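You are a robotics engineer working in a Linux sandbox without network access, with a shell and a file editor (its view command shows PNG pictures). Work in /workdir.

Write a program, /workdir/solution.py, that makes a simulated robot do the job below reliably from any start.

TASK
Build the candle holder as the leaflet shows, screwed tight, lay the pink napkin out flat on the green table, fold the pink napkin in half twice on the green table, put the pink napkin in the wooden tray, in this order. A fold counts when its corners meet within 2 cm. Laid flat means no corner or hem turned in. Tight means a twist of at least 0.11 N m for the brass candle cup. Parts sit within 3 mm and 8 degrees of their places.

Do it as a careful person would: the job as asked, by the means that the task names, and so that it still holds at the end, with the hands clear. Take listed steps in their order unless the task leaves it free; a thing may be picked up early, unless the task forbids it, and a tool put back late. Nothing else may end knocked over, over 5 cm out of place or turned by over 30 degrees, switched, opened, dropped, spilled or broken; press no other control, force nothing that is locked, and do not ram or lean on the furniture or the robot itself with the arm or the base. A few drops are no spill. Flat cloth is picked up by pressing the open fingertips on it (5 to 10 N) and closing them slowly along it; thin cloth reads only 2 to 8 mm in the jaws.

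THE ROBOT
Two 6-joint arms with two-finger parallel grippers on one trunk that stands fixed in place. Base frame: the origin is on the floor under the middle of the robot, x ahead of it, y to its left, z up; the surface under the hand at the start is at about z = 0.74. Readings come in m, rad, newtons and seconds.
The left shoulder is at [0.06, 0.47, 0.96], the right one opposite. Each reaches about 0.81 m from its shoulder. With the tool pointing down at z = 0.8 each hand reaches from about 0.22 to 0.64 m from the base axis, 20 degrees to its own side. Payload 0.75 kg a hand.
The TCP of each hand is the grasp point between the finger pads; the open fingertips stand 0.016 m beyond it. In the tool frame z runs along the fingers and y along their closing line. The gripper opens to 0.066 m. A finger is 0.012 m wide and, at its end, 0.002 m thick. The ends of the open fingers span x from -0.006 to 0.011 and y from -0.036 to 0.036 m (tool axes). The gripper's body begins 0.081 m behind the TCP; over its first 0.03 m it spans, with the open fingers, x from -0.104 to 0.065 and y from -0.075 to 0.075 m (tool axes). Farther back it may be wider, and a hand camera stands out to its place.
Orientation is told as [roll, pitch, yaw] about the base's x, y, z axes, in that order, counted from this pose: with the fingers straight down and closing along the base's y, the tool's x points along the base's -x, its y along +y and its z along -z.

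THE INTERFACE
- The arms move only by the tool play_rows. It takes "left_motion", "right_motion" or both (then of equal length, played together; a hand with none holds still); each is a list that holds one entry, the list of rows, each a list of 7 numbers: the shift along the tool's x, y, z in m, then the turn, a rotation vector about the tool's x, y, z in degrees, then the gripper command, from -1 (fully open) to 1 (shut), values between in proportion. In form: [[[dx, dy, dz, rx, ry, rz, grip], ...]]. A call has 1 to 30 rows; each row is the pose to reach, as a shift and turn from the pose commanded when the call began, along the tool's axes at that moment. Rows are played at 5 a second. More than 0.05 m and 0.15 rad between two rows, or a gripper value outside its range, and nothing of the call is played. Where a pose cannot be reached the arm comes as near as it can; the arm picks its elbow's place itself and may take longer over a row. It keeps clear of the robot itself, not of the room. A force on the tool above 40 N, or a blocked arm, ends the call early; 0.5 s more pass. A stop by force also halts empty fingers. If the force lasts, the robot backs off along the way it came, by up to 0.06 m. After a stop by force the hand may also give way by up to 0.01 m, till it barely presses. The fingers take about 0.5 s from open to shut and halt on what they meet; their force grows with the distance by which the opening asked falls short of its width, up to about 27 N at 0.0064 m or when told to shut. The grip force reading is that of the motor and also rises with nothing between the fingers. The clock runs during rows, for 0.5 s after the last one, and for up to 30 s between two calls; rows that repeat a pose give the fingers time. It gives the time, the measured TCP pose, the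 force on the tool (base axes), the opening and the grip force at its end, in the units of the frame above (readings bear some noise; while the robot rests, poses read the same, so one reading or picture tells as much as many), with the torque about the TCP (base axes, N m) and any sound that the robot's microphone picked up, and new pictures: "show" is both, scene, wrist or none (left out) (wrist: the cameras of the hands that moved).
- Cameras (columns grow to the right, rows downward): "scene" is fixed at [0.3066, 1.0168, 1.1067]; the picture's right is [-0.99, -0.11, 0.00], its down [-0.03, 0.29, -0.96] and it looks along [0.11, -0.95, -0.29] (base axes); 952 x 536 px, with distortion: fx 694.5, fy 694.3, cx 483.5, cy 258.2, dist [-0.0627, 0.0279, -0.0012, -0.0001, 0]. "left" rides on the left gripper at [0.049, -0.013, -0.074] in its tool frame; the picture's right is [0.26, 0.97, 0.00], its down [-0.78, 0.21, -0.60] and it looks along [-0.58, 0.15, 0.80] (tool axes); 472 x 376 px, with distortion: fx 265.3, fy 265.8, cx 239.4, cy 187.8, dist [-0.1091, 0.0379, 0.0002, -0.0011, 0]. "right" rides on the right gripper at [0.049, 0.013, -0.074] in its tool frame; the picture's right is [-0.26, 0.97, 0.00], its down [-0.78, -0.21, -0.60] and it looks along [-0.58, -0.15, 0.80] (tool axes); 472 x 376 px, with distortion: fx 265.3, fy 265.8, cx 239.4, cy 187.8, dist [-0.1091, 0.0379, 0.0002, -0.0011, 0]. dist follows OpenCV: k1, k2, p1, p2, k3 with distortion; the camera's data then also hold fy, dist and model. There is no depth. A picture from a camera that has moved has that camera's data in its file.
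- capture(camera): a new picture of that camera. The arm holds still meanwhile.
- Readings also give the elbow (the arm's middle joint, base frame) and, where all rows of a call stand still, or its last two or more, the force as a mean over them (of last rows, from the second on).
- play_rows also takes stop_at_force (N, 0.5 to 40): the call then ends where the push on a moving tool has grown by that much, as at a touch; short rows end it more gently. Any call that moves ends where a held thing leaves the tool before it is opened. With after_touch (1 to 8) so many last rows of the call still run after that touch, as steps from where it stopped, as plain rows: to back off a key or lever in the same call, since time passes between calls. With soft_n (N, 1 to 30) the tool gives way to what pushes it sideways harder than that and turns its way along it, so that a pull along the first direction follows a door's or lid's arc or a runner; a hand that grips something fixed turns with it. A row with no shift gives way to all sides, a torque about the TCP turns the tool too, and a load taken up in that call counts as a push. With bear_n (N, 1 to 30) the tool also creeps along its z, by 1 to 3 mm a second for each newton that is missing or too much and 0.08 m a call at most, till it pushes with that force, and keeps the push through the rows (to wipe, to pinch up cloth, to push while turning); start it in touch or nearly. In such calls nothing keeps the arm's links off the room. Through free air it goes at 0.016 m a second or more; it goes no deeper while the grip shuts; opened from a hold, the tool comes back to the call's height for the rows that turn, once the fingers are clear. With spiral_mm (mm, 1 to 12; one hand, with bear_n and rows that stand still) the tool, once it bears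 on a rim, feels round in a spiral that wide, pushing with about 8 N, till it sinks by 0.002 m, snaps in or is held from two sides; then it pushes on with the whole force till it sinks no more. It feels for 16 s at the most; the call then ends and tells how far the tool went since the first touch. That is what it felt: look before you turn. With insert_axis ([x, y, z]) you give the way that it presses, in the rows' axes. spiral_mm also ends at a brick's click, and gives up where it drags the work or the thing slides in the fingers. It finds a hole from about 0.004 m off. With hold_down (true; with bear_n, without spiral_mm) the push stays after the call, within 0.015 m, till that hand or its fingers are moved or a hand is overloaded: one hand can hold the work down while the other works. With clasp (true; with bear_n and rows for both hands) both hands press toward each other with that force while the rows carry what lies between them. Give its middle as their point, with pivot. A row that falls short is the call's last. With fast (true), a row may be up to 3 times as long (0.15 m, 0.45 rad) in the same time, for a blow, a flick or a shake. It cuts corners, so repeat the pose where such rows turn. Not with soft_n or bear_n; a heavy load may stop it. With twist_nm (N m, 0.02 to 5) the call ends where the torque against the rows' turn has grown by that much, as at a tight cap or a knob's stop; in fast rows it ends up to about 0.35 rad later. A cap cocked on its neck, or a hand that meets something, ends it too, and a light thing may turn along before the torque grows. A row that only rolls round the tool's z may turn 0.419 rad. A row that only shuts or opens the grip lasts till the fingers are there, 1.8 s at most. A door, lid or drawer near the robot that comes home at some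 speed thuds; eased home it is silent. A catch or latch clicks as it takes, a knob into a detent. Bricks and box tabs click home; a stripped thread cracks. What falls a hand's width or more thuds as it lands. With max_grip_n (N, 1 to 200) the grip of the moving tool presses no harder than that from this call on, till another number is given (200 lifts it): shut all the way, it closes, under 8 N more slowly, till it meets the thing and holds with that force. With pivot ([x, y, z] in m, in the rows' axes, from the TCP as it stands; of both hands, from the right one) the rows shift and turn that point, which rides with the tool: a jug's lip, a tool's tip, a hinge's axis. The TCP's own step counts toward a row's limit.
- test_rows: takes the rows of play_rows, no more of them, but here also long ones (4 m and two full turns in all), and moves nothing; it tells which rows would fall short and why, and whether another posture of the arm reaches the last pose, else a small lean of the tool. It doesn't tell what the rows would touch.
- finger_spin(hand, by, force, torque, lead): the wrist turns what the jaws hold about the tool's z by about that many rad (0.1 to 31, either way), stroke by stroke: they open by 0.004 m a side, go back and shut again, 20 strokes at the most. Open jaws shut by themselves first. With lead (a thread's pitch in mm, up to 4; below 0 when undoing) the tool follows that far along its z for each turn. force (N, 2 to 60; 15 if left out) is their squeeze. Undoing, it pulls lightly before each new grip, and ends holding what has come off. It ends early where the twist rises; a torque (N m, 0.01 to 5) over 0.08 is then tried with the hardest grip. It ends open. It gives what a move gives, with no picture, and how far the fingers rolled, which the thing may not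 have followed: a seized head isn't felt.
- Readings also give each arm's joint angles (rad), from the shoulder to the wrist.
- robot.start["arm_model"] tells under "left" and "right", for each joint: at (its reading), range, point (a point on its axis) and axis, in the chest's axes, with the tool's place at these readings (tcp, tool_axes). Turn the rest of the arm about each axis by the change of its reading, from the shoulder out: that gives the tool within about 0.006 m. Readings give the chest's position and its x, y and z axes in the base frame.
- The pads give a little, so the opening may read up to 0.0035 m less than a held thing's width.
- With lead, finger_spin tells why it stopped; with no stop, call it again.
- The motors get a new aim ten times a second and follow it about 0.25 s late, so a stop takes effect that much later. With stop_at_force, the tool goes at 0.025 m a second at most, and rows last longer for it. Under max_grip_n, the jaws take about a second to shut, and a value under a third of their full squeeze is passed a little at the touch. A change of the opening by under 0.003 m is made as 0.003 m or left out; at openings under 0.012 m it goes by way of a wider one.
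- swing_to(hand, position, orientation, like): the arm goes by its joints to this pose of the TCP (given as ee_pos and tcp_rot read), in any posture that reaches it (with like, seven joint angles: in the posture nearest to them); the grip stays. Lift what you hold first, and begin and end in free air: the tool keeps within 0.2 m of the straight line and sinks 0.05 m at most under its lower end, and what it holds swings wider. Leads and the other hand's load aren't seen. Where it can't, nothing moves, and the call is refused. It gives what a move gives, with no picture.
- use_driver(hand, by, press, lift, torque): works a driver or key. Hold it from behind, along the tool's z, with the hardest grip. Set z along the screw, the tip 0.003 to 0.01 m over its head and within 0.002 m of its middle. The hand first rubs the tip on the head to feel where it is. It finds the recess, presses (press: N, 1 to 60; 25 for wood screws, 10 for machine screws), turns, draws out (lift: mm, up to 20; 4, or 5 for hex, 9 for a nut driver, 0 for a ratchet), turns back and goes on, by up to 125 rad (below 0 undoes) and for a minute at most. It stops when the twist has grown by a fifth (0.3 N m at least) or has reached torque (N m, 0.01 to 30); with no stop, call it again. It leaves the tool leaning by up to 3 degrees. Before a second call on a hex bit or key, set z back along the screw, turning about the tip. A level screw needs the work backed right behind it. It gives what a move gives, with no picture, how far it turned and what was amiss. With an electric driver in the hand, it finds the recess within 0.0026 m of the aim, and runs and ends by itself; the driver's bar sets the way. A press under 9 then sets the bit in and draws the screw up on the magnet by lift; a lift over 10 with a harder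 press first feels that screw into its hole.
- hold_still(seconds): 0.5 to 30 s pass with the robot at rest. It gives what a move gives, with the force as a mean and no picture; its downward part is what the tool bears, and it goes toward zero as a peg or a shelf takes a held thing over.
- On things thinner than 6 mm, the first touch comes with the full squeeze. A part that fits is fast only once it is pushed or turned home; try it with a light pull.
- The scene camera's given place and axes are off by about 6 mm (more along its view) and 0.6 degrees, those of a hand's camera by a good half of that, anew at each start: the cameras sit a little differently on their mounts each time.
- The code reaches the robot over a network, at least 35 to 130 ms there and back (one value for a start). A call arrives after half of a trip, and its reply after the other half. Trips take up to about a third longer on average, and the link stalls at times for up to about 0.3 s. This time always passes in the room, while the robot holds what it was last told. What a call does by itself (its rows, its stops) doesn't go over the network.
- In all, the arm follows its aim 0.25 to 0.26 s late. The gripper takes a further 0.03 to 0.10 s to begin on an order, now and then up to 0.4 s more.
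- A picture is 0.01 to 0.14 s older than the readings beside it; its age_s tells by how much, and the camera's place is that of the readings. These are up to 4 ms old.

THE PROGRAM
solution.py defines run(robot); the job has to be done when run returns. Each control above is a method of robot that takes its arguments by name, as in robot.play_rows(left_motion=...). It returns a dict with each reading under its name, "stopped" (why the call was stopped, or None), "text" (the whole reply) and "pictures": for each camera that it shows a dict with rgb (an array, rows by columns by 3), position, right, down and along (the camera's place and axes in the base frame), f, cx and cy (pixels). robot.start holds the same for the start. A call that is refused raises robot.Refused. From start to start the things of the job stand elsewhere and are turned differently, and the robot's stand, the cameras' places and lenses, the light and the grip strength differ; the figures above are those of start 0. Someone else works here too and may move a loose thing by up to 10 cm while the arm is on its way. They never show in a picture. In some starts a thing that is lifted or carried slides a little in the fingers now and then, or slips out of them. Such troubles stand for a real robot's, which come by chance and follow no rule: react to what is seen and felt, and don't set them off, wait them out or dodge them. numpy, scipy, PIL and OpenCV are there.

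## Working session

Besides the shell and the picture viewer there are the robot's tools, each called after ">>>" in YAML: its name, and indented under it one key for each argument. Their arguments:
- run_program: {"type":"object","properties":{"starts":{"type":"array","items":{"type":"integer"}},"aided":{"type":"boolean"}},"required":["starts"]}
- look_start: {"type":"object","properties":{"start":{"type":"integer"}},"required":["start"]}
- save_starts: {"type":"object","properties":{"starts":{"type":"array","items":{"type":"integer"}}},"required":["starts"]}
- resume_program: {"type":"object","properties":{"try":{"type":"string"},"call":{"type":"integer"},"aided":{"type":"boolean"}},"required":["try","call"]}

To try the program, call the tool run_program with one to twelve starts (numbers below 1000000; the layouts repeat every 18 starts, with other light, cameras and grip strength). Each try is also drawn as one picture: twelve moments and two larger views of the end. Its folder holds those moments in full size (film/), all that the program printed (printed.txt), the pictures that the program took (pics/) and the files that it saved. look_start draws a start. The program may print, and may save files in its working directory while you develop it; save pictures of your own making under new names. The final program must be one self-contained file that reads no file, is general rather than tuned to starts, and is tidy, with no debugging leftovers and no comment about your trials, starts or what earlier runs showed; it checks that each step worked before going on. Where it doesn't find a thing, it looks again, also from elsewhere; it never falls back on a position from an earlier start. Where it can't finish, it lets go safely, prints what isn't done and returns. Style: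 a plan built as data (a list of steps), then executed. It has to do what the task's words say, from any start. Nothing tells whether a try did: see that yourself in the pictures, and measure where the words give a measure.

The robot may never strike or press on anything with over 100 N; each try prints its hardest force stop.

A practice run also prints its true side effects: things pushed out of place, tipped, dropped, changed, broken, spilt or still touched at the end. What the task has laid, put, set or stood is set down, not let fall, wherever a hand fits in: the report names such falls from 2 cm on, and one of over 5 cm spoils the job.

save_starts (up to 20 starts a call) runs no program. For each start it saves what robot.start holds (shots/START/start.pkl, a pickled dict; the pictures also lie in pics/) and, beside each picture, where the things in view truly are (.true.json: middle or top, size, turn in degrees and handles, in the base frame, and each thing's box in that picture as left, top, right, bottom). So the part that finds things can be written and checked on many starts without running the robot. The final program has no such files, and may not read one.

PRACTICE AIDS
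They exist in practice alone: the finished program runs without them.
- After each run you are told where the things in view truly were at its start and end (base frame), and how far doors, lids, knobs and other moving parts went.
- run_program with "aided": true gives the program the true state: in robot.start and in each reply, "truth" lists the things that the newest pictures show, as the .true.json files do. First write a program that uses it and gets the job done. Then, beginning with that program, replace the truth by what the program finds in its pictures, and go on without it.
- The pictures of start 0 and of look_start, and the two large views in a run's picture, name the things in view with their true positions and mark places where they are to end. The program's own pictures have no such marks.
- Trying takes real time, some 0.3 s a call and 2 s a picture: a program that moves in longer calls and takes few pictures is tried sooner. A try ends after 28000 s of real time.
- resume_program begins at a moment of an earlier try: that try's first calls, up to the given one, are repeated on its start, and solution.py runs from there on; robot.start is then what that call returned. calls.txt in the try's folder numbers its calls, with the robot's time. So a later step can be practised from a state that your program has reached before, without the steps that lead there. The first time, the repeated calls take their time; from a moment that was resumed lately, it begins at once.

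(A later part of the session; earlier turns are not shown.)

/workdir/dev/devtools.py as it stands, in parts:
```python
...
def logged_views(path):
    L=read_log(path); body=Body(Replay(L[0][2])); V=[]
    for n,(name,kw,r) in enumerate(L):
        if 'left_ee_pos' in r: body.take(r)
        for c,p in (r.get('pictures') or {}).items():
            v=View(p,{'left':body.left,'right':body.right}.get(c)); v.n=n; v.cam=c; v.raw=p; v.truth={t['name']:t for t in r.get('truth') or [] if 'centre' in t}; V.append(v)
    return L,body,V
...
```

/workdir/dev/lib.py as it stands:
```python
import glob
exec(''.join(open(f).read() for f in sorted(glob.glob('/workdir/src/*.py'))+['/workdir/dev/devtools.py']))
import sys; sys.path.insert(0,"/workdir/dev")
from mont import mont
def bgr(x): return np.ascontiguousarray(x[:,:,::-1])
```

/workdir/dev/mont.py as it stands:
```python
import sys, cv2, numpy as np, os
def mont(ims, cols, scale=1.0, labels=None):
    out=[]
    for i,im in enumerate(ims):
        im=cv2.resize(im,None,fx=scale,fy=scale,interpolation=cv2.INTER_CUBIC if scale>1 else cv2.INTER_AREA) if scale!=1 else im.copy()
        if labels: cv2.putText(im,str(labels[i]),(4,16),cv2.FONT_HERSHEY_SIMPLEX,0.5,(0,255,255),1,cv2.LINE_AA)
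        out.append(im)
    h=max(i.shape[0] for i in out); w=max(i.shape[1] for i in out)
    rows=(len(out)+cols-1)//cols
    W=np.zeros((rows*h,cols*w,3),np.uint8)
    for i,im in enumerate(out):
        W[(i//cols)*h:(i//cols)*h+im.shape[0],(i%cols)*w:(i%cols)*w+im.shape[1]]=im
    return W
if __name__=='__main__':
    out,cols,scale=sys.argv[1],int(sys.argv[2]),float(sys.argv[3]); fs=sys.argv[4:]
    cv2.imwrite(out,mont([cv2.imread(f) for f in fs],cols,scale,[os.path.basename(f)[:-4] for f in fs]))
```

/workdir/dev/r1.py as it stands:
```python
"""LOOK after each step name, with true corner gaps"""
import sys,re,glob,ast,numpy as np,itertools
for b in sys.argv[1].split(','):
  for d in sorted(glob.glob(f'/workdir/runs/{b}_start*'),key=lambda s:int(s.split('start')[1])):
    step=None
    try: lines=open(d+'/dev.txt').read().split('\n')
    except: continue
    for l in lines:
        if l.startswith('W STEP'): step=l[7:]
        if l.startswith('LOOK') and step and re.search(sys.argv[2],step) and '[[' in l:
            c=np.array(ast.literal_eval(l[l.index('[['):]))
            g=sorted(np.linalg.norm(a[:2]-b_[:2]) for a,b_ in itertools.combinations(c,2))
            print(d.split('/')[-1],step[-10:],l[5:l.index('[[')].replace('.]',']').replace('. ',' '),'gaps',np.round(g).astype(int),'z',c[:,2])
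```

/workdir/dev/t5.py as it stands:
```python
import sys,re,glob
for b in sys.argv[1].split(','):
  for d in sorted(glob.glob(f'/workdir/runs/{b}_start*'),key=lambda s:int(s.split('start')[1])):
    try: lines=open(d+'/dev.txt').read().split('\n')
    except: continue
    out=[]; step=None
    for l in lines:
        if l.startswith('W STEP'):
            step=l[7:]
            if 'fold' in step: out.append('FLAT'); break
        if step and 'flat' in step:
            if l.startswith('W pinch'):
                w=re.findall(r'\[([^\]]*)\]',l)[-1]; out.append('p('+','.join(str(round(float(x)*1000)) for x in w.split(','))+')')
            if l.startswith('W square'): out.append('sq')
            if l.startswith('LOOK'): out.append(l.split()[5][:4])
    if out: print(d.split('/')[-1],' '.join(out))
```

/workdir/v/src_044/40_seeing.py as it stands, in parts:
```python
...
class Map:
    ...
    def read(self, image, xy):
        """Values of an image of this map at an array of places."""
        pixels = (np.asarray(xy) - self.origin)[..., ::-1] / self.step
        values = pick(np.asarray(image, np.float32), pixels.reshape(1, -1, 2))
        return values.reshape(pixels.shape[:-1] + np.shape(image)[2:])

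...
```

>>> run_program:
  starts: [4,22,40,58,11,29,47,65,0,10,3,8]
  aided: true

```text
start 4: the program ran to its end; ended at 153 s after 99 calls; force stops 0; side effects: none; picture: runs/045_start4/film.png
truly, at the start (base frame, m): birch foot middle [0.448, 0.24, 0.769], turned 80.0 degrees; teal leaf collar middle [0.333, 0.472, 0.746], turned 74.0 degrees; red berry ring middle [0.464, 0.46, 0.746], turned 24.0 degrees; brass drip dish middle [0.306, 0.241, 0.745], turned 159.0 degrees; short red candle middle [0.473, 0.379, 0.777], turned -174.0 degrees; brass candle cup middle [0.539, 0.205, 0.755], turned -31.0 degrees; pink napkin middle [0.377, 0.057, 0.755], its own corners [[0.406, 0.096, 0.741], [0.459, 0.038, 0.744], [0.405, -0.079, 0.741], [0.29, 0.142, 0.741]], 33% lying open; green table top [0.555, 0.05, 0.74], turned -90.0 degrees; wooden tray top [0.514, -0.271, 0.745], turned -104.0 degrees; wooden tray middle [0.514, -0.271, 0.754], turned -104.0 degrees; candle holder leaflet middle [0.766, 0.241, 0.873], turned -82.0 degrees
truly, at the end (base frame, m): birch foot middle [0.451, 0.354, 0.769], turned 74.0 degrees; teal leaf collar middle [0.333, 0.472, 0.746], turned 74.0 degrees; red berry ring middle [0.464, 0.46, 0.746], turned 24.0 degrees; brass drip dish middle [0.31, 0.334, 0.745], turned 152.0 degrees; short red candle middle [0.48, 0.403, 0.777], turned 175.0 degrees; brass candle cup middle [0.542, 0.318, 0.755], turned -34.0 degrees; pink napkin middle [0.355, -0.026, 0.748], its own corners [[0.323, 0.089, 0.751], [0.322, 0.088, 0.741], [0.33, -0.017, 0.741], [0.225, -0.047, 0.741]], 32% lying open; green table top [0.555, 0.05, 0.74], turned -90.0 degrees; wooden tray top [0.514, -0.271, 0.745], turned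 -104.0 degrees; wooden tray middle [0.514, -0.271, 0.754], turned -104.0 degrees; twine roll middle [0.385, -0.55, 0.759], turned -90.0 degrees
truly, parts that move: brown mailer left inner wall turns from 90 (shut) to 0 (open) degrees: -0 at the start, -0 to -0 on the way, -0 at the end
left: [] rt 682

start 22: the program ran to its end; ended at 171 s after 103 calls; force stops 1, the hardest at 40 N; side effects: none; picture: runs/045_start22/film.png
truly, at the start (base frame, m): birch foot middle [0.448, 0.241, 0.769], turned 80.0 degrees; teal leaf collar middle [0.333, 0.473, 0.746], turned 74.0 degrees; red berry ring middle [0.464, 0.46, 0.746], turned 24.0 degrees; brass drip dish middle [0.306, 0.242, 0.745], turned 159.0 degrees; short red candle middle [0.473, 0.379, 0.777], turned -174.0 degrees; brass candle cup middle [0.539, 0.205, 0.755], turned -31.0 degrees; pink napkin middle [0.377, 0.057, 0.755], its own corners [[0.406, 0.096, 0.741], [0.459, 0.039, 0.744], [0.405, -0.079, 0.741], [0.29, 0.142, 0.741]], 33% lying open; green table top [0.555, 0.05, 0.74], turned -90.0 degrees; wooden tray top [0.515, -0.271, 0.745], turned -104.0 degrees; wooden tray middle [0.515, -0.271, 0.754], turned -104.0 degrees
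truly, at the end (base frame, m): birch foot middle [0.452, 0.351, 0.769], turned 76.0 degrees; teal leaf collar middle [0.333, 0.473, 0.746], turned 74.0 degrees; red berry ring middle [0.464, 0.46, 0.746], turned 24.0 degrees; brass drip dish middle [0.311, 0.332, 0.745], turned 153.0 degrees; short red candle middle [0.478, 0.402, 0.777], turned 175.0 degrees; brass candle cup middle [0.545, 0.322, 0.755], turned -37.0 degrees; pink napkin middle [0.366, -0.029, 0.75], its own corners [[0.323, 0.08, 0.749], [0.332, 0.079, 0.741], [0.33, -0.012, 0.741], [0.258, -0.01, 0.743]], 29% lying open; green table top [0.555, 0.05, 0.74], turned -90.0 degrees; wooden tray top [0.515, -0.271, 0.745], turned -104.0 degrees; wooden tray middle [0.515, -0.271, 0.754], turned -104.0 degrees; twine roll middle [0.385, -0.55, 0.759], turned -90.0 degrees
truly, parts that move: brown mailer left inner wall turns from 90 (shut) to 0 (open) degrees: -0 at the start, -0 to -0 on the way, -0 at the end; brown mailer left wall top turns from 90 (shut) to 0 (open) degrees: -0 at the start, -0 to -0 on the way, -0 at the end; brown mailer left outer wall turns from 90 (shut) to 0 (open) degrees: -0 at the start, -0 to -0 on the way, -0 at the end; brown mailer left back ear turns from 90 (shut) to 0 (open) degrees: 0 at the start, 0 to 0 on the way, 0 at the end; brown mailer left front ear turns from 90 (shut) to 0 (open) degrees: -0 at the start, -0 to -0 on the way, -0 at the end
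left: [] rt 742

start 40: the program ran to its end; ended at 150 s after 100 calls; force stops 0; side effects: none; picture: runs/045_start40/film.png
truly, at the start (base frame, m): birch foot middle [0.448, 0.24, 0.769], turned 80.0 degrees; teal leaf collar middle [0.333, 0.472, 0.746], turned 74.0 degrees; red berry ring middle [0.464, 0.46, 0.746], turned 24.0 degrees; brass drip dish middle [0.306, 0.241, 0.745], turned 159.0 degrees; short red candle middle [0.473, 0.379, 0.777], turned -174.0 degrees; brass candle cup middle [0.539, 0.205, 0.755], turned -31.0 degrees; pink napkin middle [0.377, 0.057, 0.755], its own corners [[0.406, 0.096, 0.741], [0.459, 0.038, 0.744], [0.405, -0.079, 0.741], [0.29, 0.142, 0.741]], 33% lying open; green table top [0.555, 0.05, 0.74], turned -90.0 degrees; wooden tray top [0.514, -0.271, 0.745], turned -104.0 degrees; wooden tray middle [0.514, -0.271, 0.754], turned -104.0 degrees
truly, at the end (base frame, m): birch foot middle [0.452, 0.354, 0.769], turned 76.0 degrees; teal leaf collar middle [0.333, 0.472, 0.746], turned 74.0 degrees; red berry ring middle [0.464, 0.46, 0.746], turned 24.0 degrees; brass drip dish middle [0.309, 0.334, 0.745], turned 152.0 degrees; short red candle middle [0.479, 0.404, 0.777], turned 165.0 degrees; brass candle cup middle [0.544, 0.32, 0.755], turned -24.0 degrees; pink napkin middle [0.382, 0.005, 0.743], its own corners [[0.324, 0.093, 0.751], [0.344, 0.102, 0.741], [0.326, 0.098, 0.741], [0.322, 0.099, 0.741]], 26% lying open; green table top [0.555, 0.05, 0.74], turned -90.0 degrees; wooden tray top [0.514, -0.271, 0.745], turned -104.0 degrees; wooden tray middle [0.514, -0.271, 0.754], turned -104.0 degrees; twine roll middle [0.385, -0.55, 0.759], turned -90.0 degrees
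left: [] rt 728

start 58: the program ran to its end; ended at 266 s after 151 calls; force stops 1, the hardest at 40 N; side effects: none; picture: runs/045_start58/film.png
truly, at the start (base frame, m): birch foot middle [0.448, 0.24, 0.769], turned 80.0 degrees; teal leaf collar middle [0.333, 0.472, 0.746], turned 74.0 degrees; red berry ring middle [0.464, 0.46, 0.746], turned 24.0 degrees; brass drip dish middle [0.306, 0.241, 0.745], turned 159.0 degrees; short red candle middle [0.473, 0.379, 0.777], turned -174.0 degrees; brass candle cup middle [0.539, 0.205, 0.755], turned -31.0 degrees; pink napkin middle [0.377, 0.057, 0.755], its own corners [[0.406, 0.096, 0.741], [0.459, 0.038, 0.744], [0.405, -0.079, 0.741], [0.29, 0.142, 0.741]], 33% lying open; green table top [0.555, 0.05, 0.74], turned -90.0 degrees; wooden tray top [0.514, -0.271, 0.745], turned -104.0 degrees; candle holder leaflet middle [0.766, 0.241, 0.873], turned -82.0 degrees
truly, at the end (base frame, m): birch foot middle [0.449, 0.354, 0.769], turned 76.0 degrees; teal leaf collar middle [0.333, 0.472, 0.746], turned 74.0 degrees; red berry ring middle [0.464, 0.46, 0.746], turned 24.0 degrees; brass drip dish middle [0.309, 0.331, 0.745], turned 153.0 degrees; short red candle middle [0.48, 0.403, 0.777], turned 173.0 degrees; brass candle cup middle [0.543, 0.319, 0.755], turned -34.0 degrees; pink napkin middle [0.385, -0.001, 0.744], its own corners [[0.326, 0.093, 0.75], [0.342, 0.092, 0.741], [0.324, 0.088, 0.741], [0.322, 0.09, 0.741]], 26% lying open; green table top [0.555, 0.05, 0.74], turned -90.0 degrees; wooden tray top [0.514, -0.271, 0.745], turned -104.0 degrees; wooden tray middle [0.514, -0.271, 0.754], turned -104.0 degrees; twine roll middle [0.385, -0.55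, 0.759], turned -90.0 degrees
truly, parts that move: light switch rocker turns from -7 (shut) to 7 (open) degrees: 7 at the start, 7 to 7 on the way, 7 at the end
lay the napkin out flat: the fingers have not got the napkin
lay the napkin out flat: the fingers have not got the napkin
left: ['late'] rt 903

start 11: the program ran to its end; ended at 235 s after 139 calls; force stops 0; side effects: none; picture: runs/045_start11/film.png
truly, at the start (base frame, m): birch foot middle [0.439, 0.361, 0.769], turned 174.0 degrees; teal leaf collar middle [0.303, 0.368, 0.746], turned 88.0 degrees; red berry ring middle [0.379, 0.206, 0.746], turned 72.0 degrees; brass drip dish middle [0.559, 0.246, 0.745], turned 171.0 degrees; short red candle middle [0.303, 0.463, 0.777], turned 33.0 degrees; brass candle cup middle [0.573, 0.148, 0.755], turned 120.0 degrees; pink napkin middle [0.395, 0.024, 0.756], its own corners [[0.436, 0.031, 0.741], [0.473, -0.026, 0.748], [0.392, -0.087, 0.741], [0.309, 0.135, 0.741]], 31% lying open; green table top [0.555, 0.0, 0.74], turned -90.0 degrees; wooden tray top [0.422, -0.355, 0.745], turned -86.0 degrees; wooden tray middle [0.422, -0.355, 0.754], turned -86.0 degrees
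truly, at the end (base frame, m): birch foot middle [0.448, 0.37, 0.77], turned 165.0 degrees; teal leaf collar middle [0.3, 0.37, 0.746], turned 93.0 degrees; red berry ring middle [0.379, 0.341, 0.746], turned 74.0 degrees; brass drip dish middle [0.556, 0.355, 0.745], turned -170.0 degrees; short red candle middle [0.303, 0.463, 0.777], turned 33.0 degrees; brass candle cup middle [0.577, 0.319, 0.755], turned 132.0 degrees; pink napkin middle [0.359, -0.029, 0.749], its own corners [[0.317, 0.064, 0.742], [0.32, 0.089, 0.741], [0.306, 0.047, 0.754], [0.276, 0.016, 0.76]], 29% lying open; green table top [0.555, 0.0, 0.74], turned -90.0 degrees; wooden tray top [0.422, -0.355, 0.745], turned -86.0 degrees; wooden tray middle [0.422, -0.355, 0.754], turned -86.0 degrees
truly, parts that move: brown mailer left inner wall turns from 90 (shut) to 0 (open) degrees: -0 at the start, -0 to -0 on the way, -0 at the end; brown mailer left outer wall turns from 90 (shut) to 0 (open) degrees: -0 at the start, -0 to -0 on the way, -0 at the end; brown mailer left front ear turns from 90 (shut) to 0 (open) degrees: -0 at the start, -0 to -0 on the way, -0 at the end; light switch rocker turns from -7 (shut) to 7 (open) degrees: 7 at the start, 7 to 7 on the way, 7 at the end
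lay the napkin out flat: the fingers have not got the napkin
left: ['late'] rt 909

start 29: the program ran to its end; ended at 215 s after 134 calls; force stops 0; side effects: none; picture: runs/045_start29/film.png
truly, at the start (base frame, m): birch foot middle [0.439, 0.361, 0.769], turned 174.0 degrees; teal leaf collar middle [0.303, 0.368, 0.746], turned 88.0 degrees; red berry ring middle [0.379, 0.206, 0.746], turned 72.0 degrees; brass drip dish middle [0.559, 0.246, 0.745], turned 171.0 degrees; short red candle middle [0.303, 0.463, 0.777], turned 33.0 degrees; brass candle cup middle [0.573, 0.148, 0.755], turned 120.0 degrees; pink napkin middle [0.395, 0.024, 0.756], its own corners [[0.436, 0.031, 0.741], [0.473, -0.026, 0.748], [0.392, -0.087, 0.741], [0.309, 0.135, 0.741]], 31% lying open; green table top [0.555, 0.0, 0.74], turned -90.0 degrees; wooden tray top [0.422, -0.355, 0.745], turned -86.0 degrees; wooden tray middle [0.422, -0.355, 0.754], turned -86.0 degrees
truly, at the end (base frame, m): birch foot middle [0.451, 0.373, 0.769], turned 168.0 degrees; teal leaf collar middle [0.303, 0.368, 0.746], turned 88.0 degrees; red berry ring middle [0.381, 0.337, 0.746], turned 79.0 degrees; brass drip dish middle [0.549, 0.348, 0.745], turned -177.0 degrees; short red candle middle [0.303, 0.463, 0.777], turned 33.0 degrees; brass candle cup middle [0.581, 0.322, 0.755], turned 132.0 degrees; pink napkin middle [0.378, 0.006, 0.743], its own corners [[0.319, 0.096, 0.742], [0.342, 0.102, 0.741], [0.322, 0.097, 0.741], [0.317, 0.1, 0.741]], 27% lying open; green table top [0.555, 0.0, 0.74], turned -90.0 degrees; wooden tray top [0.422, -0.355, 0.745], turned -86.0 degrees; wooden tray middle [0.422, -0.355, 0.754], turned -86.0 degrees
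truly, parts that move: light switch rocker turns from -7 (shut) to 7 (open) degrees: 7 at the start, 7 to 7 on the way, 7 at the end
left: [] rt 863

start 47: the program ran to its end; ended at 243 s after 133 calls; force stops 0; side effects: none; picture: runs/045_start47/film.png
truly, at the start (base frame, m): birch foot middle [0.439, 0.361, 0.769], turned 174.0 degrees; teal leaf collar middle [0.303, 0.368, 0.746], turned 88.0 degrees; red berry ring middle [0.379, 0.206, 0.746], turned 72.0 degrees; brass drip dish middle [0.559, 0.246, 0.745], turned 171.0 degrees; short red candle middle [0.303, 0.463, 0.777], turned 33.0 degrees; brass candle cup middle [0.573, 0.148, 0.755], turned 120.0 degrees; pink napkin middle [0.395, 0.024, 0.756], its own corners [[0.436, 0.031, 0.741], [0.473, -0.026, 0.748], [0.392, -0.087, 0.741], [0.309, 0.135, 0.741]], 31% lying open; green table top [0.555, 0.0, 0.74], turned -90.0 degrees; wooden tray top [0.422, -0.355, 0.745], turned -86.0 degrees; wooden tray middle [0.422, -0.355, 0.754], turned -86.0 degrees; candle holder leaflet middle [0.766, 0.185, 0.873], turned -84.0 degrees
truly, at the end (base frame, m): birch foot middle [0.45, 0.372, 0.769], turned 165.0 degrees; teal leaf collar middle [0.303, 0.368, 0.746], turned 88.0 degrees; red berry ring middle [0.38, 0.343, 0.746], turned 69.0 degrees; brass drip dish middle [0.552, 0.356, 0.745], turned 170.0 degrees; short red candle middle [0.303, 0.463, 0.777], turned 33.0 degrees; brass candle cup middle [0.573, 0.32, 0.755], turned 134.0 degrees; pink napkin middle [0.362, -0.023, 0.747], its own corners [[0.328, 0.087, 0.741], [0.32, -0.026, 0.74], [0.265, 0.024, 0.741], [0.322, 0.093, 0.743]], 31% lying open; green table top [0.555, 0.0, 0.74], turned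 -90.0 degrees; wooden tray top [0.422, -0.355, 0.745], turned -86.0 degrees; wooden tray middle [0.422, -0.355, 0.754], turned -86.0 degrees
truly, parts that move: brown mailer left inner wall turns from 90 (shut) to 0 (open) degrees: -0 at the start, -0 to -0 on the way, -0 at the end; brown mailer left outer wall turns from 90 (shut) to 0 (open) degrees: -0 at the start, -0 to -0 on the way, -0 at the end; brown mailer left front ear turns from 90 (shut) to 0 (open) degrees: -0 at the start, -0 to -0 on the way, -0 at the end; light switch rocker turns from -7 (shut) to 7 (open) degrees: 7 at the start, 7 to 7 on the way, 7 at the end
left: ['late'] rt 1029

start 65: the program ran to its end; ended at 221 s after 132 calls; force stops 0; side effects: none; picture: runs/045_start65/film.png
truly, at the start (base frame, m): birch foot middle [0.439, 0.361, 0.769], turned 174.0 degrees; teal leaf collar middle [0.303, 0.368, 0.746], turned 88.0 degrees; red berry ring middle [0.379, 0.206, 0.746], turned 72.0 degrees; brass drip dish middle [0.559, 0.246, 0.745], turned 171.0 degrees; short red candle middle [0.303, 0.463, 0.777], turned 33.0 degrees; brass candle cup middle [0.573, 0.148, 0.755], turned 120.0 degrees; pink napkin middle [0.395, 0.024, 0.756], its own corners [[0.436, 0.031, 0.741], [0.473, -0.026, 0.748], [0.392, -0.087, 0.741], [0.309, 0.135, 0.741]], 31% lying open; green table top [0.555, 0.0, 0.74], turned -90.0 degrees; wooden tray top [0.422, -0.355, 0.745], turned -86.0 degrees; wooden tray middle [0.422, -0.355, 0.754], turned -86.0 degrees
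truly, at the end (base frame, m): birch foot middle [0.449, 0.371, 0.769], turned 167.0 degrees; teal leaf collar middle [0.3, 0.37, 0.746], turned 91.0 degrees; red berry ring middle [0.378, 0.341, 0.746], turned 83.0 degrees; brass drip dish middle [0.558, 0.359, 0.745], turned -175.0 degrees; short red candle middle [0.303, 0.463, 0.777], turned 33.0 degrees; brass candle cup middle [0.575, 0.32, 0.755], turned 132.0 degrees; pink napkin middle [0.387, 0.001, 0.744], its own corners [[0.322, 0.093, 0.741], [0.348, 0.098, 0.741], [0.332, 0.095, 0.741], [0.32, 0.087, 0.741]], 27% lying open; green table top [0.555, 0.0, 0.74], turned -90.0 degrees; wooden tray top [0.422, -0.355, 0.745], turned -86.0 degrees; wooden tray middle [0.422, -0.355, 0.754], turned -86.0 degrees
truly, parts that move: brown mailer left inner wall turns from 90 (shut) to 0 (open) degrees: -0 at the start, -0 to -0 on the way, -0 at the end; brown mailer left wall top turns from 90 (shut) to 0 (open) degrees: -0 at the start, -0 to -0 on the way, -0 at the end; brown mailer left outer wall turns from 90 (shut) to 0 (open) degrees: -0 at the start, -0 to -0 on the way, -0 at the end; brown mailer left front ear turns from 90 (shut) to 0 (open) degrees: -0 at the start, -0 to -0 on the way, -0 at the end
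left: [] rt 838

start 0: the program ran to its end; ended at 203 s after 136 calls; force stops 0; side effects: none; picture: runs/045_start0/film.png
truly, at the start (base frame, m): birch foot middle [0.34, 0.11, 0.769], turned 27.0 degrees; teal leaf collar middle [0.314, 0.32, 0.746], turned -104.0 degrees; red berry ring middle [0.574, 0.222, 0.746], turned -105.0 degrees; brass drip dish middle [0.546, 0.342, 0.745], turned 35.0 degrees; short red candle middle [0.521, 0.132, 0.777], turned -77.0 degrees; brass candle cup middle [0.457, 0.314, 0.755], turned -61.0 degrees; pink napkin middle [0.392, -0.111, 0.756], its own corners [[0.423, -0.071, 0.741], [0.474, -0.135, 0.748], [0.366, -0.219, 0.741], [0.285, -0.035, 0.742]], 33% lying open; green table top [0.555, -0.05, 0.74], turned -90.0 degrees; wooden tray top [0.403, -0.402, 0.745], turned -85.0 degrees; wooden tray middle [0.403, -0.402, 0.754], turned -85.0 degrees
truly, at the end (base frame, m): birch foot middle [0.264, 0.361, 0.769], turned 54.0 degrees; teal leaf collar middle [0.339, 0.417, 0.746], turned -121.0 degrees; red berry ring middle [0.58, 0.374, 0.746], turned -74.0 degrees; brass drip dish middle [0.525, 0.379, 0.745], turned 74.0 degrees; short red candle middle [0.554, 0.333, 0.75], turned -87.0 degrees; brass candle cup middle [0.457, 0.314, 0.755], turned -61.0 degrees; pink napkin middle [0.398, 0.015, 0.745], its own corners [[0.332, 0.109, 0.75], [0.355, 0.101, 0.741], [0.33, 0.093, 0.741], [0.326, 0.102, 0.741]], 27% lying open; green table top [0.555, -0.05, 0.74], turned -90.0 degrees; wooden tray top [0.403, -0.402, 0.745], turned -85.0 degrees; wooden tray middle [0.403, -0.402, 0.754], turned -85.0 degrees
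truly, parts that move: brown mailer left inner wall turns from 90 (shut) to 0 (open) degrees: -0 at the start, -0 to -0 on the way, -0 at the end
left: [] rt 857

start 10: the program ran to its end; ended at 286 s after 149 calls; force stops 0; side effects: none; picture: runs/045_start10/film.png
truly, at the start (base frame, m): birch foot middle [0.574, 0.315, 0.769], turned -164.0 degrees; teal leaf collar middle [0.431, 0.376, 0.746], turned 162.0 degrees; red berry ring middle [0.436, 0.103, 0.746], turned -8.0 degrees; brass drip dish middle [0.527, 0.15, 0.745], turned 38.0 degrees; short red candle middle [0.574, 0.402, 0.777], turned 102.0 degrees; brass candle cup middle [0.698, 0.291, 0.755], turned -62.0 degrees; pink napkin middle [0.468, -0.088, 0.756], its own corners [[0.503, -0.055, 0.741], [0.55, -0.125, 0.741], [0.458, -0.247, 0.741], [0.368, -0.022, 0.741]], 35% lying open; green table top [0.655, -0.05, 0.74], turned -90.0 degrees; wooden tray top [0.567, -0.385, 0.745], turned -102.0 degrees; wooden tray middle [0.567, -0.385, 0.754], turned -102.0 degrees
truly, at the end (base frame, m): birch foot middle [0.584, 0.389, 0.769], turned 177.0 degrees; teal leaf collar middle [0.431, 0.415, 0.746], turned 173.0 degrees; red berry ring middle [0.436, 0.34, 0.746], turned 0.0 degrees; brass drip dish middle [0.527, 0.343, 0.745], turned 48.0 degrees; short red candle middle [0.587, 0.447, 0.777], turned 170.0 degrees; brass candle cup middle [0.703, 0.347, 0.753], turned -20.0 degrees; pink napkin middle [0.501, 0.003, 0.741], its own corners [[0.665, 0.163, 0.741], [0.659, -0.161, 0.741], [0.337, -0.156, 0.741], [0.37, 0.117, 0.741]], 99% lying open; green table top [0.655, -0.05, 0.74], turned -90.0 degrees; wooden tray top [0.567, -0.385,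 0.745], turned -102.0 degrees; wooden tray middle [0.567, -0.385, 0.754], turned -102.0 degrees
truly, parts that move: light switch rocker turns from -7 (shut) to 7 (open) degrees: 7 at the start, 7 to 7 on the way, 7 at the end
lay the napkin out flat: the fingers have not got the napkin
left: ['late'] rt 1012

start 3: the program ran to its end; ended at 249 s after 145 calls; force stops 0; side effects: none; picture: runs/045_start3/film.png
truly, at the start (base frame, m): birch foot middle [0.587, 0.34, 0.769], turned -2.0 degrees; teal leaf collar middle [0.454, 0.228, 0.746], turned -114.0 degrees; red berry ring middle [0.567, 0.087, 0.746], turned 49.0 degrees; brass drip dish middle [0.445, 0.102, 0.745], turned -145.0 degrees; short red candle middle [0.449, 0.388, 0.777], turned -85.0 degrees; brass candle cup middle [0.457, 0.333, 0.755], turned 110.0 degrees; pink napkin middle [0.46, -0.018, 0.759], its own corners [[0.499, -0.012, 0.741], [0.526, -0.081, 0.753], [0.409, -0.156, 0.741], [0.419, 0.048, 0.741]], 28% lying open; green table top [0.605, -0.05, 0.74], turned -90.0 degrees; wooden tray top [0.429, -0.394, 0.745], turned -101.0 degrees; wooden tray middle [0.429, -0.394, 0.754], turned -101.0 degrees
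truly, at the end (base frame, m): birch foot middle [0.607, 0.398, 0.769], turned -21.0 degrees; teal leaf collar middle [0.375, 0.375, 0.746], turned -50.0 degrees; red berry ring middle [0.559, 0.338, 0.746], turned 51.0 degrees; brass drip dish middle [0.436, 0.339, 0.745], turned -125.0 degrees; short red candle middle [0.449, 0.389, 0.777], turned -86.0 degrees; brass candle cup middle [0.471, 0.36, 0.755], turned 61.0 degrees; pink napkin middle [0.438, 0.022, 0.742], its own corners [[0.582, 0.166, 0.741], [0.61, -0.12, 0.741], [0.287, -0.152, 0.741], [0.267, 0.161, 0.741]], 94% lying open; green table top [0.605, -0.05, 0.74], turned -90.0 degrees; wooden tray top [0.429, -0.394, 0.745], turned -101.0 degrees; wooden tray middle [0.429, -0.394, 0.754], turned -101.0 degrees; candle holder leaflet middle [0.786, 0.2, 0.873], turned -90.0 degrees
truly, parts that move: brown mailer left inner wall turns from 90 (shut) to 0 (open) degrees: -0 at the start, -0 to -0 on the way, -0 at the end; light switch rocker turns from -7 (shut) to 7 (open) degrees: 7 at the start, 7 to 7 on the way, 7 at the end
fold the napkin in half again: the napkin lies out of reach for folding
left: ['late'] rt 917

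start 8: the program ran to its end; ended at 265 s after 156 calls; force stops 0; side effects: ch dish on the floor; picture: runs/045_start8/film.png
truly, at the start (base frame, m): birch foot middle [0.457, 0.055, 0.769], turned -153.0 degrees; teal leaf collar middle [0.311, 0.305, 0.746], turned -101.0 degrees; red berry ring middle [0.562, 0.299, 0.746], turned 172.0 degrees; brass drip dish middle [0.446, 0.27, 0.745], turned -42.0 degrees; short red candle middle [0.33, 0.073, 0.777], turned 80.0 degrees; brass candle cup middle [0.35, 0.183, 0.755], turned 28.0 degrees; pink napkin middle [0.396, -0.125, 0.755], its own corners [[0.437, -0.086, 0.741], [0.496, -0.144, 0.756], [0.392, -0.232, 0.741], [0.307, -0.022, 0.741]], 36% lying open; green table top [0.555, -0.1, 0.74], turned -90.0 degrees; wooden tray top [0.446, -0.436, 0.745], turned -89.0 degrees; wooden tray middle [0.446, -0.436, 0.754], turned -89.0 degrees
truly, at the end (base frame, m): birch foot middle [0.455, 0.358, 0.769], turned -145.0 degrees; teal leaf collar middle [0.304, 0.367, 0.746], turned -78.0 degrees; red berry ring middle [0.56, 0.34, 0.746], turned 176.0 degrees; short red candle middle [0.329, 0.319, 0.777], turned 126.0 degrees; brass candle cup middle [0.352, 0.329, 0.753], turned -20.0 degrees; pink napkin middle [0.365, -0.031, 0.748], its own corners [[0.241, -0.008, 0.741], [0.32, 0.093, 0.741], [0.334, 0.061, 0.744], [0.314, -0.035, 0.741]], 34% lying open; green table top [0.555, -0.1, 0.74], turned -90.0 degrees; wooden tray top [0.446, -0.436, 0.745], turned -89.0 degrees; wooden tray middle [0.446, -0.436, 0.754], turned -89.0 degrees
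truly, parts that move: light switch rocker turns from -7 (shut) to 7 (open) degrees: 7 at the start, 7 to 7 on the way, 7 at the end
left: ['late'] rt 959
```

>>> resume_program:
  try: "044_start1"
  call: 207
  aided: true

```text
start 1: the program ran to its end; ended at 482 s after 84 calls; force stops 0; side effects: none; picture: runs/046_start1/film.png
truly, at the start (base frame, m): birch foot middle [0.542, 0.143, 0.769], turned 163.0 degrees; teal leaf collar middle [0.351, 0.387, 0.746], turned -91.0 degrees; red berry ring middle [0.491, 0.278, 0.746], turned 121.0 degrees; brass drip dish middle [0.634, 0.396, 0.745], turned -95.0 degrees; short red candle middle [0.413, 0.245, 0.777], turned -22.0 degrees; brass candle cup middle [0.474, 0.417, 0.755], turned -81.0 degrees; pink napkin middle [0.471, -0.018, 0.754], its own corners [[0.505, 0.012, 0.741], [0.566, -0.045, 0.741], [0.505, -0.158, 0.741], [0.351, 0.044, 0.741]], 36% lying open; green table top [0.605, 0.0, 0.74], turned -90.0 degrees; wooden tray top [0.477, -0.329, 0.745], turned -88.0 degrees; wooden tray middle [0.477, -0.329, 0.754], turned -88.0 degrees
truly, at the end (base frame, m): birch foot middle [0.534, 0.363, 0.769], turned 172.0 degrees; teal leaf collar middle [0.351, 0.387, 0.746], turned -91.0 degrees; red berry ring middle [0.459, 0.363, 0.746], turned -164.0 degrees; brass drip dish middle [0.634, 0.396, 0.745], turned -95.0 degrees; short red candle middle [0.404, 0.322, 0.777], turned 14.0 degrees; brass candle cup middle [0.474, 0.417, 0.755], turned -81.0 degrees; pink napkin middle [0.402, 0.025, 0.743], its own corners [[0.323, 0.172, 0.743], [0.342, -0.145, 0.742], [0.551, -0.121, 0.741], [0.529, 0.166, 0.765]], 78% lying open; green table top [0.605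, 0.0, 0.74], turned -90.0 degrees; wooden tray top [0.477, -0.329, 0.745], turned -88.0 degrees; wooden tray middle [0.477, -0.329, 0.754], turned -88.0 degrees; candle holder leaflet middle [0.798, 0.251, 0.873], turned -87.0 degrees
truly, parts that move: brown mailer left inner wall turns from 90 (shut) to 0 (open) degrees: -0 at the start, -0 to -0 on the way, -0 at the end; brown mailer left outer wall turns from 90 (shut) to 0 (open) degrees: -0 at the start, -0 to -0 on the way, -0 at the end; brown mailer left front ear turns from 90 (shut) to 0 (open) degrees: -0 at the start, -0 to -0 on the way, -0 at the end
```

```bash
cd /workdir; ls -d runs/04[5-9]*; stat -c '%y %n' runs/04[5-9]*/solution.py runs/04[5-9]*/dev.txt | sort | cut -c12-19,36- | head -30
```

```text
runs/045_start0
runs/045_start10
runs/045_start11
runs/045_start22
runs/045_start29
runs/045_start3
runs/045_start4
runs/045_start40
runs/045_start47
runs/045_start58
runs/045_start65
runs/045_start8
runs/046_start1
16:17:55 runs/045_start40/solution.py
16:17:58 runs/045_start8/solution.py
16:17:59 runs/045_start3/solution.py
16:18:00 runs/045_start0/solution.py
16:18:00 runs/045_start29/solution.py
16:18:00 runs/045_start47/solution.py
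16:18:51 runs/045_start4/solution.py
16:18:55 runs/045_start10/solution.py
16:18:55 runs/045_start22/solution.py
16:18:56 runs/045_start58/solution.py
16:19:01 runs/045_start65/solution.py
16:19:04 runs/045_start11/solution.py
16:30:04 runs/045_start40/dev.txt
16:30:14 runs/045_start4/dev.txt
16:31:18 runs/045_start22/dev.txt
16:32:18 runs/045_start0/dev.txt
16:32:24 runs/045_start29/dev.txt
16:33:00 runs/045_start65/dev.txt
16:33:18 runs/045_start3/dev.txt
16:33:58 runs/045_start8/dev.txt
16:34:00 runs/045_start58/dev.txt
16:34:15 runs/045_start11/dev.txt
16:35:11 runs/045_start47/dev.txt
16:35:48 runs/045_start10/dev.txt
16:36:54 runs/046_start1/solution.py
16:54:36 runs/046_start1/dev.txt
```

```bash
cd /workdir; python3 dev/t5.py 045; python3 dev/r1.py 045 'in half$' | sed 's/.*045_start/ /; s/^045_start//' | cut -c1-175; echo; python3 dev/r1.py 045 'again' | sed 's/^045_start//' | cut -c1-175; for s in 4 22 40 58 11 29 47 65 0 8; do echo == $s; grep -E '^W (STEP|pinch|carried|line|e |taut)' runs/045_start$s/dev.txt | awk '/STEP fold the napkin in half again/{p=1} p' | grep -v STEP | sed 's/array//g' | cut -c1-130 | awk '/^W e/{e=$0;n++;next} /^W line/{next} /^W pinch/{print n,e} {print}'; done
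```

```text
045_start0 0.32 p(2,2) 0.92 sq 0.88 sq 0.99 FLAT
045_start3 0.48 p(2,2) 0.95 sq 0.97 FLAT
045_start4 0.32 p(2,2) 0.97 FLAT
045_start8 0.35 p(2,2) 0.90 p(2,2) 0.97 sq 0.98 FLAT
045_start10 0.35 p(5,2) 0.93 p(1,2) 0.82 p(0,2) 0.83 p(2,3) 0.88 p(2,2) 0.97 p(2,2) 0.98
045_start11 0.29 p(2,2) 0.87 p(0,2) 0.9 p(2,2) 1.00 FLAT
045_start22 0.33 p(2,2) 0.98 FLAT
045_start29 0.29 p(2,2) 0.94 sq 0.97 sq 0.96 sq 1.00 FLAT
045_start40 0.33 p(2,2) 0.98 FLAT
045_start47 0.29 p(2,2) 0.68 p(2,2) 0.92 sq 0.99 FLAT
045_start58 0.33 p(2,2) 0.92 p(2,0) 0.91 p(0,0) 0.93 p(2,2) 1.00 FLAT
045_start65 0.29 p(2,2) 0.92 p(2,2) 0.96 sq 1.00 FLAT
 0 in in half 106 rt 673 area 0.498 [166 314 154 302] [349 345] [167 328] [1 4 3 6] True 0.51 0.756  gaps [  7  11 323 325 325 327] z [8 8 1 1]
 3 in in half 84 rt 565 area 0.496 [149 315 150 315] [352 345] [160 328] [3 8 3 9] True 0.5 0.757  gaps [  3   7 320 320 322 322] z [2 2 1 2]
 4 in in half 69 rt 440 area 0.498 [158 317 153 304] [346 348] [162 332] [ 7  2 13  7] True 0.5 0.76  gaps [  6  21 311 317 320 326] z [12  1  1  1]
 8 in in half 126 rt 842 area 0.517 [160 314 154 310] [346 352] [166 330] [9 4 8 7] True 0.51 0.756  gaps [ 10  13 312 319 321 328] z [1 1 1 1]
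 11 in in half 107 rt 746 area 0.515 [161 319 166 304] [346 358] [169 329] [6 7 4 0] True 0.51 0.751  gaps [  5   6 314 319 321 325] z [2 6 3 1]
 22 in in half 69 rt 469 area 0.507 [157 315 150 308] [346 350] [161 336] [ 5 10 14  9] True 0.51 0.762  gaps [ 13  23 309 318 320 330] z [10  1  1  1]
 29 in in half 104 rt 659 area 0.499 [158 314 154 308] [347 348] [163 328] [4 4 1 5] True 0.51 0.755  gaps [  5   7 321 322 322 323] z [1 2 1 1]
 40 in in half 70 rt 471 area 0.502 [158 321 155 310] [352 353] [162 329] [2 3 1 9] True 0.51 0.753  gaps [  1   5 317 317 322 323] z [10  4  1  1]
 47 in in half 103 rt 865 area 0.503 [158 313 152 311] [344 352] [167 329] [7 1 5 6] True 0.51 0.757  gaps [  4  15 322 322 323 324] z [2 1 1 3]
 58 in in half 121 rt 763 area 0.5 [157 319 148 309] [350 348] [161 332] [2 8 2 9] True 0.51 0.757  gaps [  1   8 320 321 327 327] z [10  2  1  1]
 65 in in half 102 rt 692 area 0.506 [166 310 154 299] [345 343] [169 328] [5 6 6 5] True 0.51 0.754  gaps [  6   7 321 321 326 326] z [1 4 3 1]

0 half again 136 rt 857 area 0.263 [174 137 153 153] [217 219] [178 167] [14 12 17  1] True 0.27 0.77  gaps [ 9 10 16 24 26 29] z [10  1  1  1]
4 half again 99 rt 682 area 0.323 [152 176 201 158] [206 272] [232 202] [  2 112  10   4] True 0.32 0.784  gaps [  1 105 106 109 166 168] z [11  1  1  1]
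8 half again 156 rt 959 area 0.332 [158 194 168 150] [210 260] [207 225] [ 0 77  2  9] True 0.34 0.769  gaps [ 35  78  98 116 128 128] z [1 1 4 1]
11 half again 139 rt 909 area 0.282 [161 175 154 144] [210 236] [185 193] [ 0 25  1  9] True 0.29 0.778  gaps [20 25 43 44 63 85] z [ 2  1 14 20]
22 half again 103 rt 742 area 0.296 [153 187 139 155] [200 245] [211 197] [ 1 17  1  6] True 0.29 0.774  gaps [  9  72  91  92 111 116] z [9 1 1 3]
29 half again 134 rt 863 area 0.261 [167 147 156 147] [215 223] [175 171] [16  1  2  8] True 0.27 0.764  gaps [ 3  4  6 21 24 25] z [2 1 1 1]
40 half again 100 rt 728 area 0.271 [157 163 151 154] [215 226] [173 175] [12  1  4 12] True 0.26 0.761  gaps [ 4  5  6 18 22 22] z [11  1  1  1]
47 half again 133 rt 1029 area 0.313 [161 198 156 142] [210 249] [208 203] [0 9 6 3] True 0.31 0.772  gaps [  8  74  89  89 113 119] z [1 0 1 3]
58 half again 151 rt 903 area 0.271 [166 156 146 150] [219 218] [174 171] [ 6  9  7 19] True 0.26 0.767  gaps [ 3  5  5 16 18 20] z [10  1  1  1]
65 half again 132 rt 838 area 0.255 [151 156 152 148] [212 217] [167 166] [ 8  6  6 17] True 0.27 0.765  gaps [ 6 10 14 16 26 30] z [1 1 1 1]
== 4
1 W e [([ 0.2, -1.4,  2.1]), ([-0.8, -0.2,  0.1])]
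W pinch [10, 12] [0.0018, 0.0017] [0.0018, 0.0017]
W carried [0.0018, 0.0017] [[451, 201, 8], [485, -44, 1], [463, -68, 1], [432, 222, 1]]
W carried [0.0018, 0.0017] [[246, 100, 12], [276, 95, 7], [308, -12, 1], [190, -1, -7]]
W taut [([-1.26, -3.46,  2.81]), ([-0.1 ,  1.94,  2.42])] 125
W carried [0.0018, 0.0017] [[323, 88, 11], [322, 88, 1], [330, -17, 1], [225, -46, 1]]
== 22
3 W e [([-0.3,  1.7,  3.1]), ([ 1.3,  0.1, -1.2])]
W pinch [10, 6] [0.0022, 0.0017] [0.0022, 0.0017]
W carried [0.0022, 0.0017] [[448, 200, 9], [484, -39, 1], [467, -56, 1], [438, 199, 1]]
W carried [0.0022, 0.0017] [[247, 91, 12], [279, 88, 11], [311, -29, 1], [199, 9, -31]]
W taut [([-0.81, -3.45,  2.79]), ([-0.8 ,  1.17,  2.02])] 128
W carried [0.0022, 0.0017] [[323, 80, 9], [331, 79, 1], [331, -13, 1], [259, -11, 3]]
== 40
1 W e [([ 1.5, -0.8,  2.7]), ([-1.6, -0.8, -0.4])]
W pinch [15, 13] [0.0028, 0.0016] [0.0028, 0.0016]
W carried [0.0028, 0.0016] [[449, 200, 10], [505, -17, 2], [505, -20, 1], [451, 204, 1]]
W carried [0.0028, 0.0016] [[255, 108, 17], [288, 115, 28], [283, 110, 13], [269, 111, 13]]
W taut [([-1.59, -7.13,  2.76]), ([-0.29,  4.85,  2.23])] 122
W carried [0.0028, 0.0016] [[324, 94, 12], [344, 103, 1], [325, 98, 1], [322, 99, 1]]
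== 58
1 W e [([ 0.7, -1.1,  2.5]), ([-0.8, -0.2,  0.6])]
W pinch [10, 14] [0.0037, 0.0036] [0.0029, 0.0036]
W carried [0.0029, 0.0036] [[451, 195, 10], [493, -23, 1], [490, -28, 1], [448, 197, 1]]
W carried [0.0029, 0.0035] [[264, 92, 14], [290, 99, 22], [283, 91, 10], [273, 88, 9]]
W taut [([-0.42, -5.61,  3.07]), ([-0.02,  4.85,  2.9 ])] 125
W carried [0.003, 0.0035] [[326, 93, 9], [341, 92, 1], [324, 88, 1], [322, 90, 1]]
== 11
2 W e [([1.8, 1.4, 1.8]), ([-2.4,  0.2, -2.3])]
W pinch [8, 15] [0.0019, 0.0023] [0.0019, 0.0023]
W carried [0.0019, 0.0023] [[433, 201, 3], [498, -41, 6], [500, -49, 3], [426, 210, 1]]
W carried [0.0019, 0.0023] [[234, 74, 13], [270, 96, 7], [282, 57, 4], [192, 19, -20]]
W taut [([-1.49, -6.04,  3.17]), ([-0.25,  5.24,  2.97])] 123
W carried [0.0019, 0.0027] [[316, 63, 2], [319, 89, 1], [307, 48, 14], [276, 16, 20]]
== 29
1 W e [([-0.9, -1.7,  0.3]), ([0.6, 0.6, 0.8])]
W pinch [14, 10] [0.003, 0.0021] [0.003, 0.0021]
W carried [0.003, 0.0021] [[460, 203, 1], [506, -30, 4], [502, -34, 5], [458, 205, 1]]
W carried [0.003, 0.0021] [[265, 106, 11], [282, 102, 19], [275, 105, 8], [266, 109, 7]]
W taut [([-1.27, -4.9 ,  2.98]), ([0.06, 2.69, 2.52])] 125
W carried [0.003, 0.0021] [[319, 96, 2], [341, 102, 1], [322, 96, 1], [317, 100, 1]]
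== 47
1 W e [([-1.2, -1.3,  0.5]), ([-1.3, -0.4,  1.9])]
W pinch [16, 11] [0.0024, 0.0024] [0.0024, 0.0024]
W carried [0.0024, 0.0024] [[493, -38, 1], [469, -66, 1], [423, 212, 1], [448, 205, 1]]
W carried [0.0024, 0.0024] [[275, 96, 12], [293, -21, 1], [245, 37, 1], [270, 93, 14]]
W taut [([-0.94, -5.79,  3.15]), ([-0.57,  3.69,  2.79])] 124
W carried [0.0024, 0.0021] [[326, 87, 1], [320, -25, 0], [266, 22, 1], [320, 92, 3]]
== 65
1 W e [([-1.1, -1.8,  0.3]), ([-0.2, -0.1,  0.4])]
W pinch [10, 13] [0.0027, 0.0029] [0.0027, 0.0029]
W carried [0.0027, 0.0029] [[454, 201, 1], [501, -11, 4], [501, -18, 4], [449, 201, 1]]
W carried [0.0027, 0.0029] [[265, 102, 12], [286, 110, 26], [288, 101, 17], [269, 90, 8]]
W taut [([-1.48, -5.61,  2.91]), ([-0.17,  4.84,  3.15])] 124
W carried [0.0029, 0.0027] [[320, 93, 2], [347, 98, 1], [331, 96, 1], [318, 86, 1]]
== 0
1 W e [([0.1, 0.4, 2.1]), ([-0.8,  0.7,  1.1])]
W pinch [10, 12] [0.0027, 0.0023] [0.0027, 0.0023]
W carried [0.0027, 0.0023] [[464, 213, 9], [507, -23, 5], [501, -26, 1], [456, 214, 1]]
W carried [0.0027, 0.0023] [[257, 97, 12], [301, 93, 20], [279, 86, 11], [266, 88, 6]]
W taut [([-2.15, -5.14,  2.85]), ([-0.19,  4.01,  2.23])] 125
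W carried [0.0027, 0.0023] [[322, 96, 10], [346, 89, 1], [322, 82, 1], [315, 89, 1]]
== 8
1 W e [([-0.9, -0.2, -1.3]), ([-1.2,  0.3, -0.6])]
W pinch [13, 18] [0.0018, 0.0032] [0.0018, 0.0021]
W carried [0.0018, 0.0021] [[434, 213, 1], [443, 202, 1], [468, -42, 1], [466, -48, 1]]
W carried [0.0018, 0.0021] [[218, 25, 1], [270, 82, 10], [276, 68, 20], [277, -43, 1]]
W taut [([-1.25, -6.01,  3.17]), ([-0.28,  5.38,  2.69])] 125
W carried [0.0018, 0.0024] [[236, -4, 1], [311, 96, 1], [326, 65, 4], [309, -32, 1]]
```

```bash
cd /workdir; grep -E '^W (sweep|pinch|carried|square|tuck|AGAIN)|^LOOK' runs/046_start1/dev.txt | sed -e 's/\[[ 0-9.]*\] \[[ 0-9.]*\] \[[ 0-9.]*\]//' | cut -c1-190; cat > dev/t8.py <<'E'
"""hand pictures by call number: run n..."""
exec(open('/workdir/dev/lib.py').read())
L,b,V=logged_views('runs/'+sys.argv[1]); ns=[int(a) for a in sys.argv[3:]]
if not ns: print([(v.n,v.cam[0]) for v in V])
else:
    vs=[v for v in V if v.n in ns]; cv2.imwrite('v/a.png',mont([bgr(v.rgb) for v in vs],int(sys.argv[2]),min(1,1420/472/int(sys.argv[2])),[f'{v.n}{v.cam[0]}' for v in vs]))
E
python3 dev/t8.py 046_start1 3
```

```text
LOOK 3 rt 6 area 0.992  [25.  4.  5.  3.] True 0.98 0.751 [[615, 168, 2], [620, -154, 2], [294, -148, 1], [318, 126, 1]]
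W tuck [0.2971 0.1652] [0.3112 0.1413]
LOOK 20 rt 42 area 0.986  [24.  4.  4.  4.] True 0.98 0.751 [[615, 168, 2], [619, -153, 2], [294, -148, 1], [323, 121, 1]]
W sweep 1 317 0 0.01 7.07 [0.6077 0.1307] [ 0.6101 -0.1229]
W pinch [19, 16] [0.0018, 0.0054] [0.0018, 0.0054]
W carried [0.0018, 0.0018] [[682, 124, 286], [690, -107, 286], [657, -152, 2], [679, 108, 14]]
W carried [0.0018, 0.0018] [[353, 124, 8], [347, -116, 2], [576, -152, 1], [548, 125, 17]]
LOOK 44 rt 147 area 0.855  [ 7.  7.  5. 30.] True 0.83 0.757 [[350, 156, 2], [348, -152, 2], [576, -152, 1], [548, 125, 17]]
W tuck [0.5813 0.1564] [0.5654 0.1345]
W square 0 0.2 (array([ 0.4445, -0.0044]), -0.01756152267997601)
LOOK 63 rt 195 area 0.783  [ 6.  4.  5. 44.] True 0.77 0.757 [[376, 161, 2], [355, -154, 3], [579, -132, 1], [572, 139, 17]]
W sweep -1 303 0 -0.06 6.52 [0.34  0.129] [ 0.325  -0.1132]
W pinch [16, 16] [0.0021, 0.0021] [0.0021, 0.0021]
W carried [0.0018, 0.0021] [[702, 131, 299], [682, -136, 273], [708, -153, 54], [708, 135, 49]]
W carried [0.0021, 0.0021] [[377, 122, 1], [377, -127, 3], [521, -136, 1], [565, 130, 24]]
W carried [0.0018, 0.0021] [[378, 110, 2], [371, -119, 8], [521, -136, 1], [565, 131, 25]]
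LOOK 84 rt 378 area 0.795  [11.  9.  7. 27.] True 0.78 0.765 [[323, 172, 3], [342, -145, 2], [551, -121, 1], [529, 166, 25]]
[(0, 'r'), (2, 'l'), (3, 'r'), (6, 'l'), (8, 'l'), (19, 'l'), (20, 'r'), (23, 'l'), (25, 'l'), (36, 's'), (38, 's'), (43, 'l'), (44, 'r'), (47, 'l'), (49, 'l'), (62, 'l'), (63, 'r'), (73, 's'), (75, 's'), (77, 's'), (83, 'l'), (84, 'r')]
```

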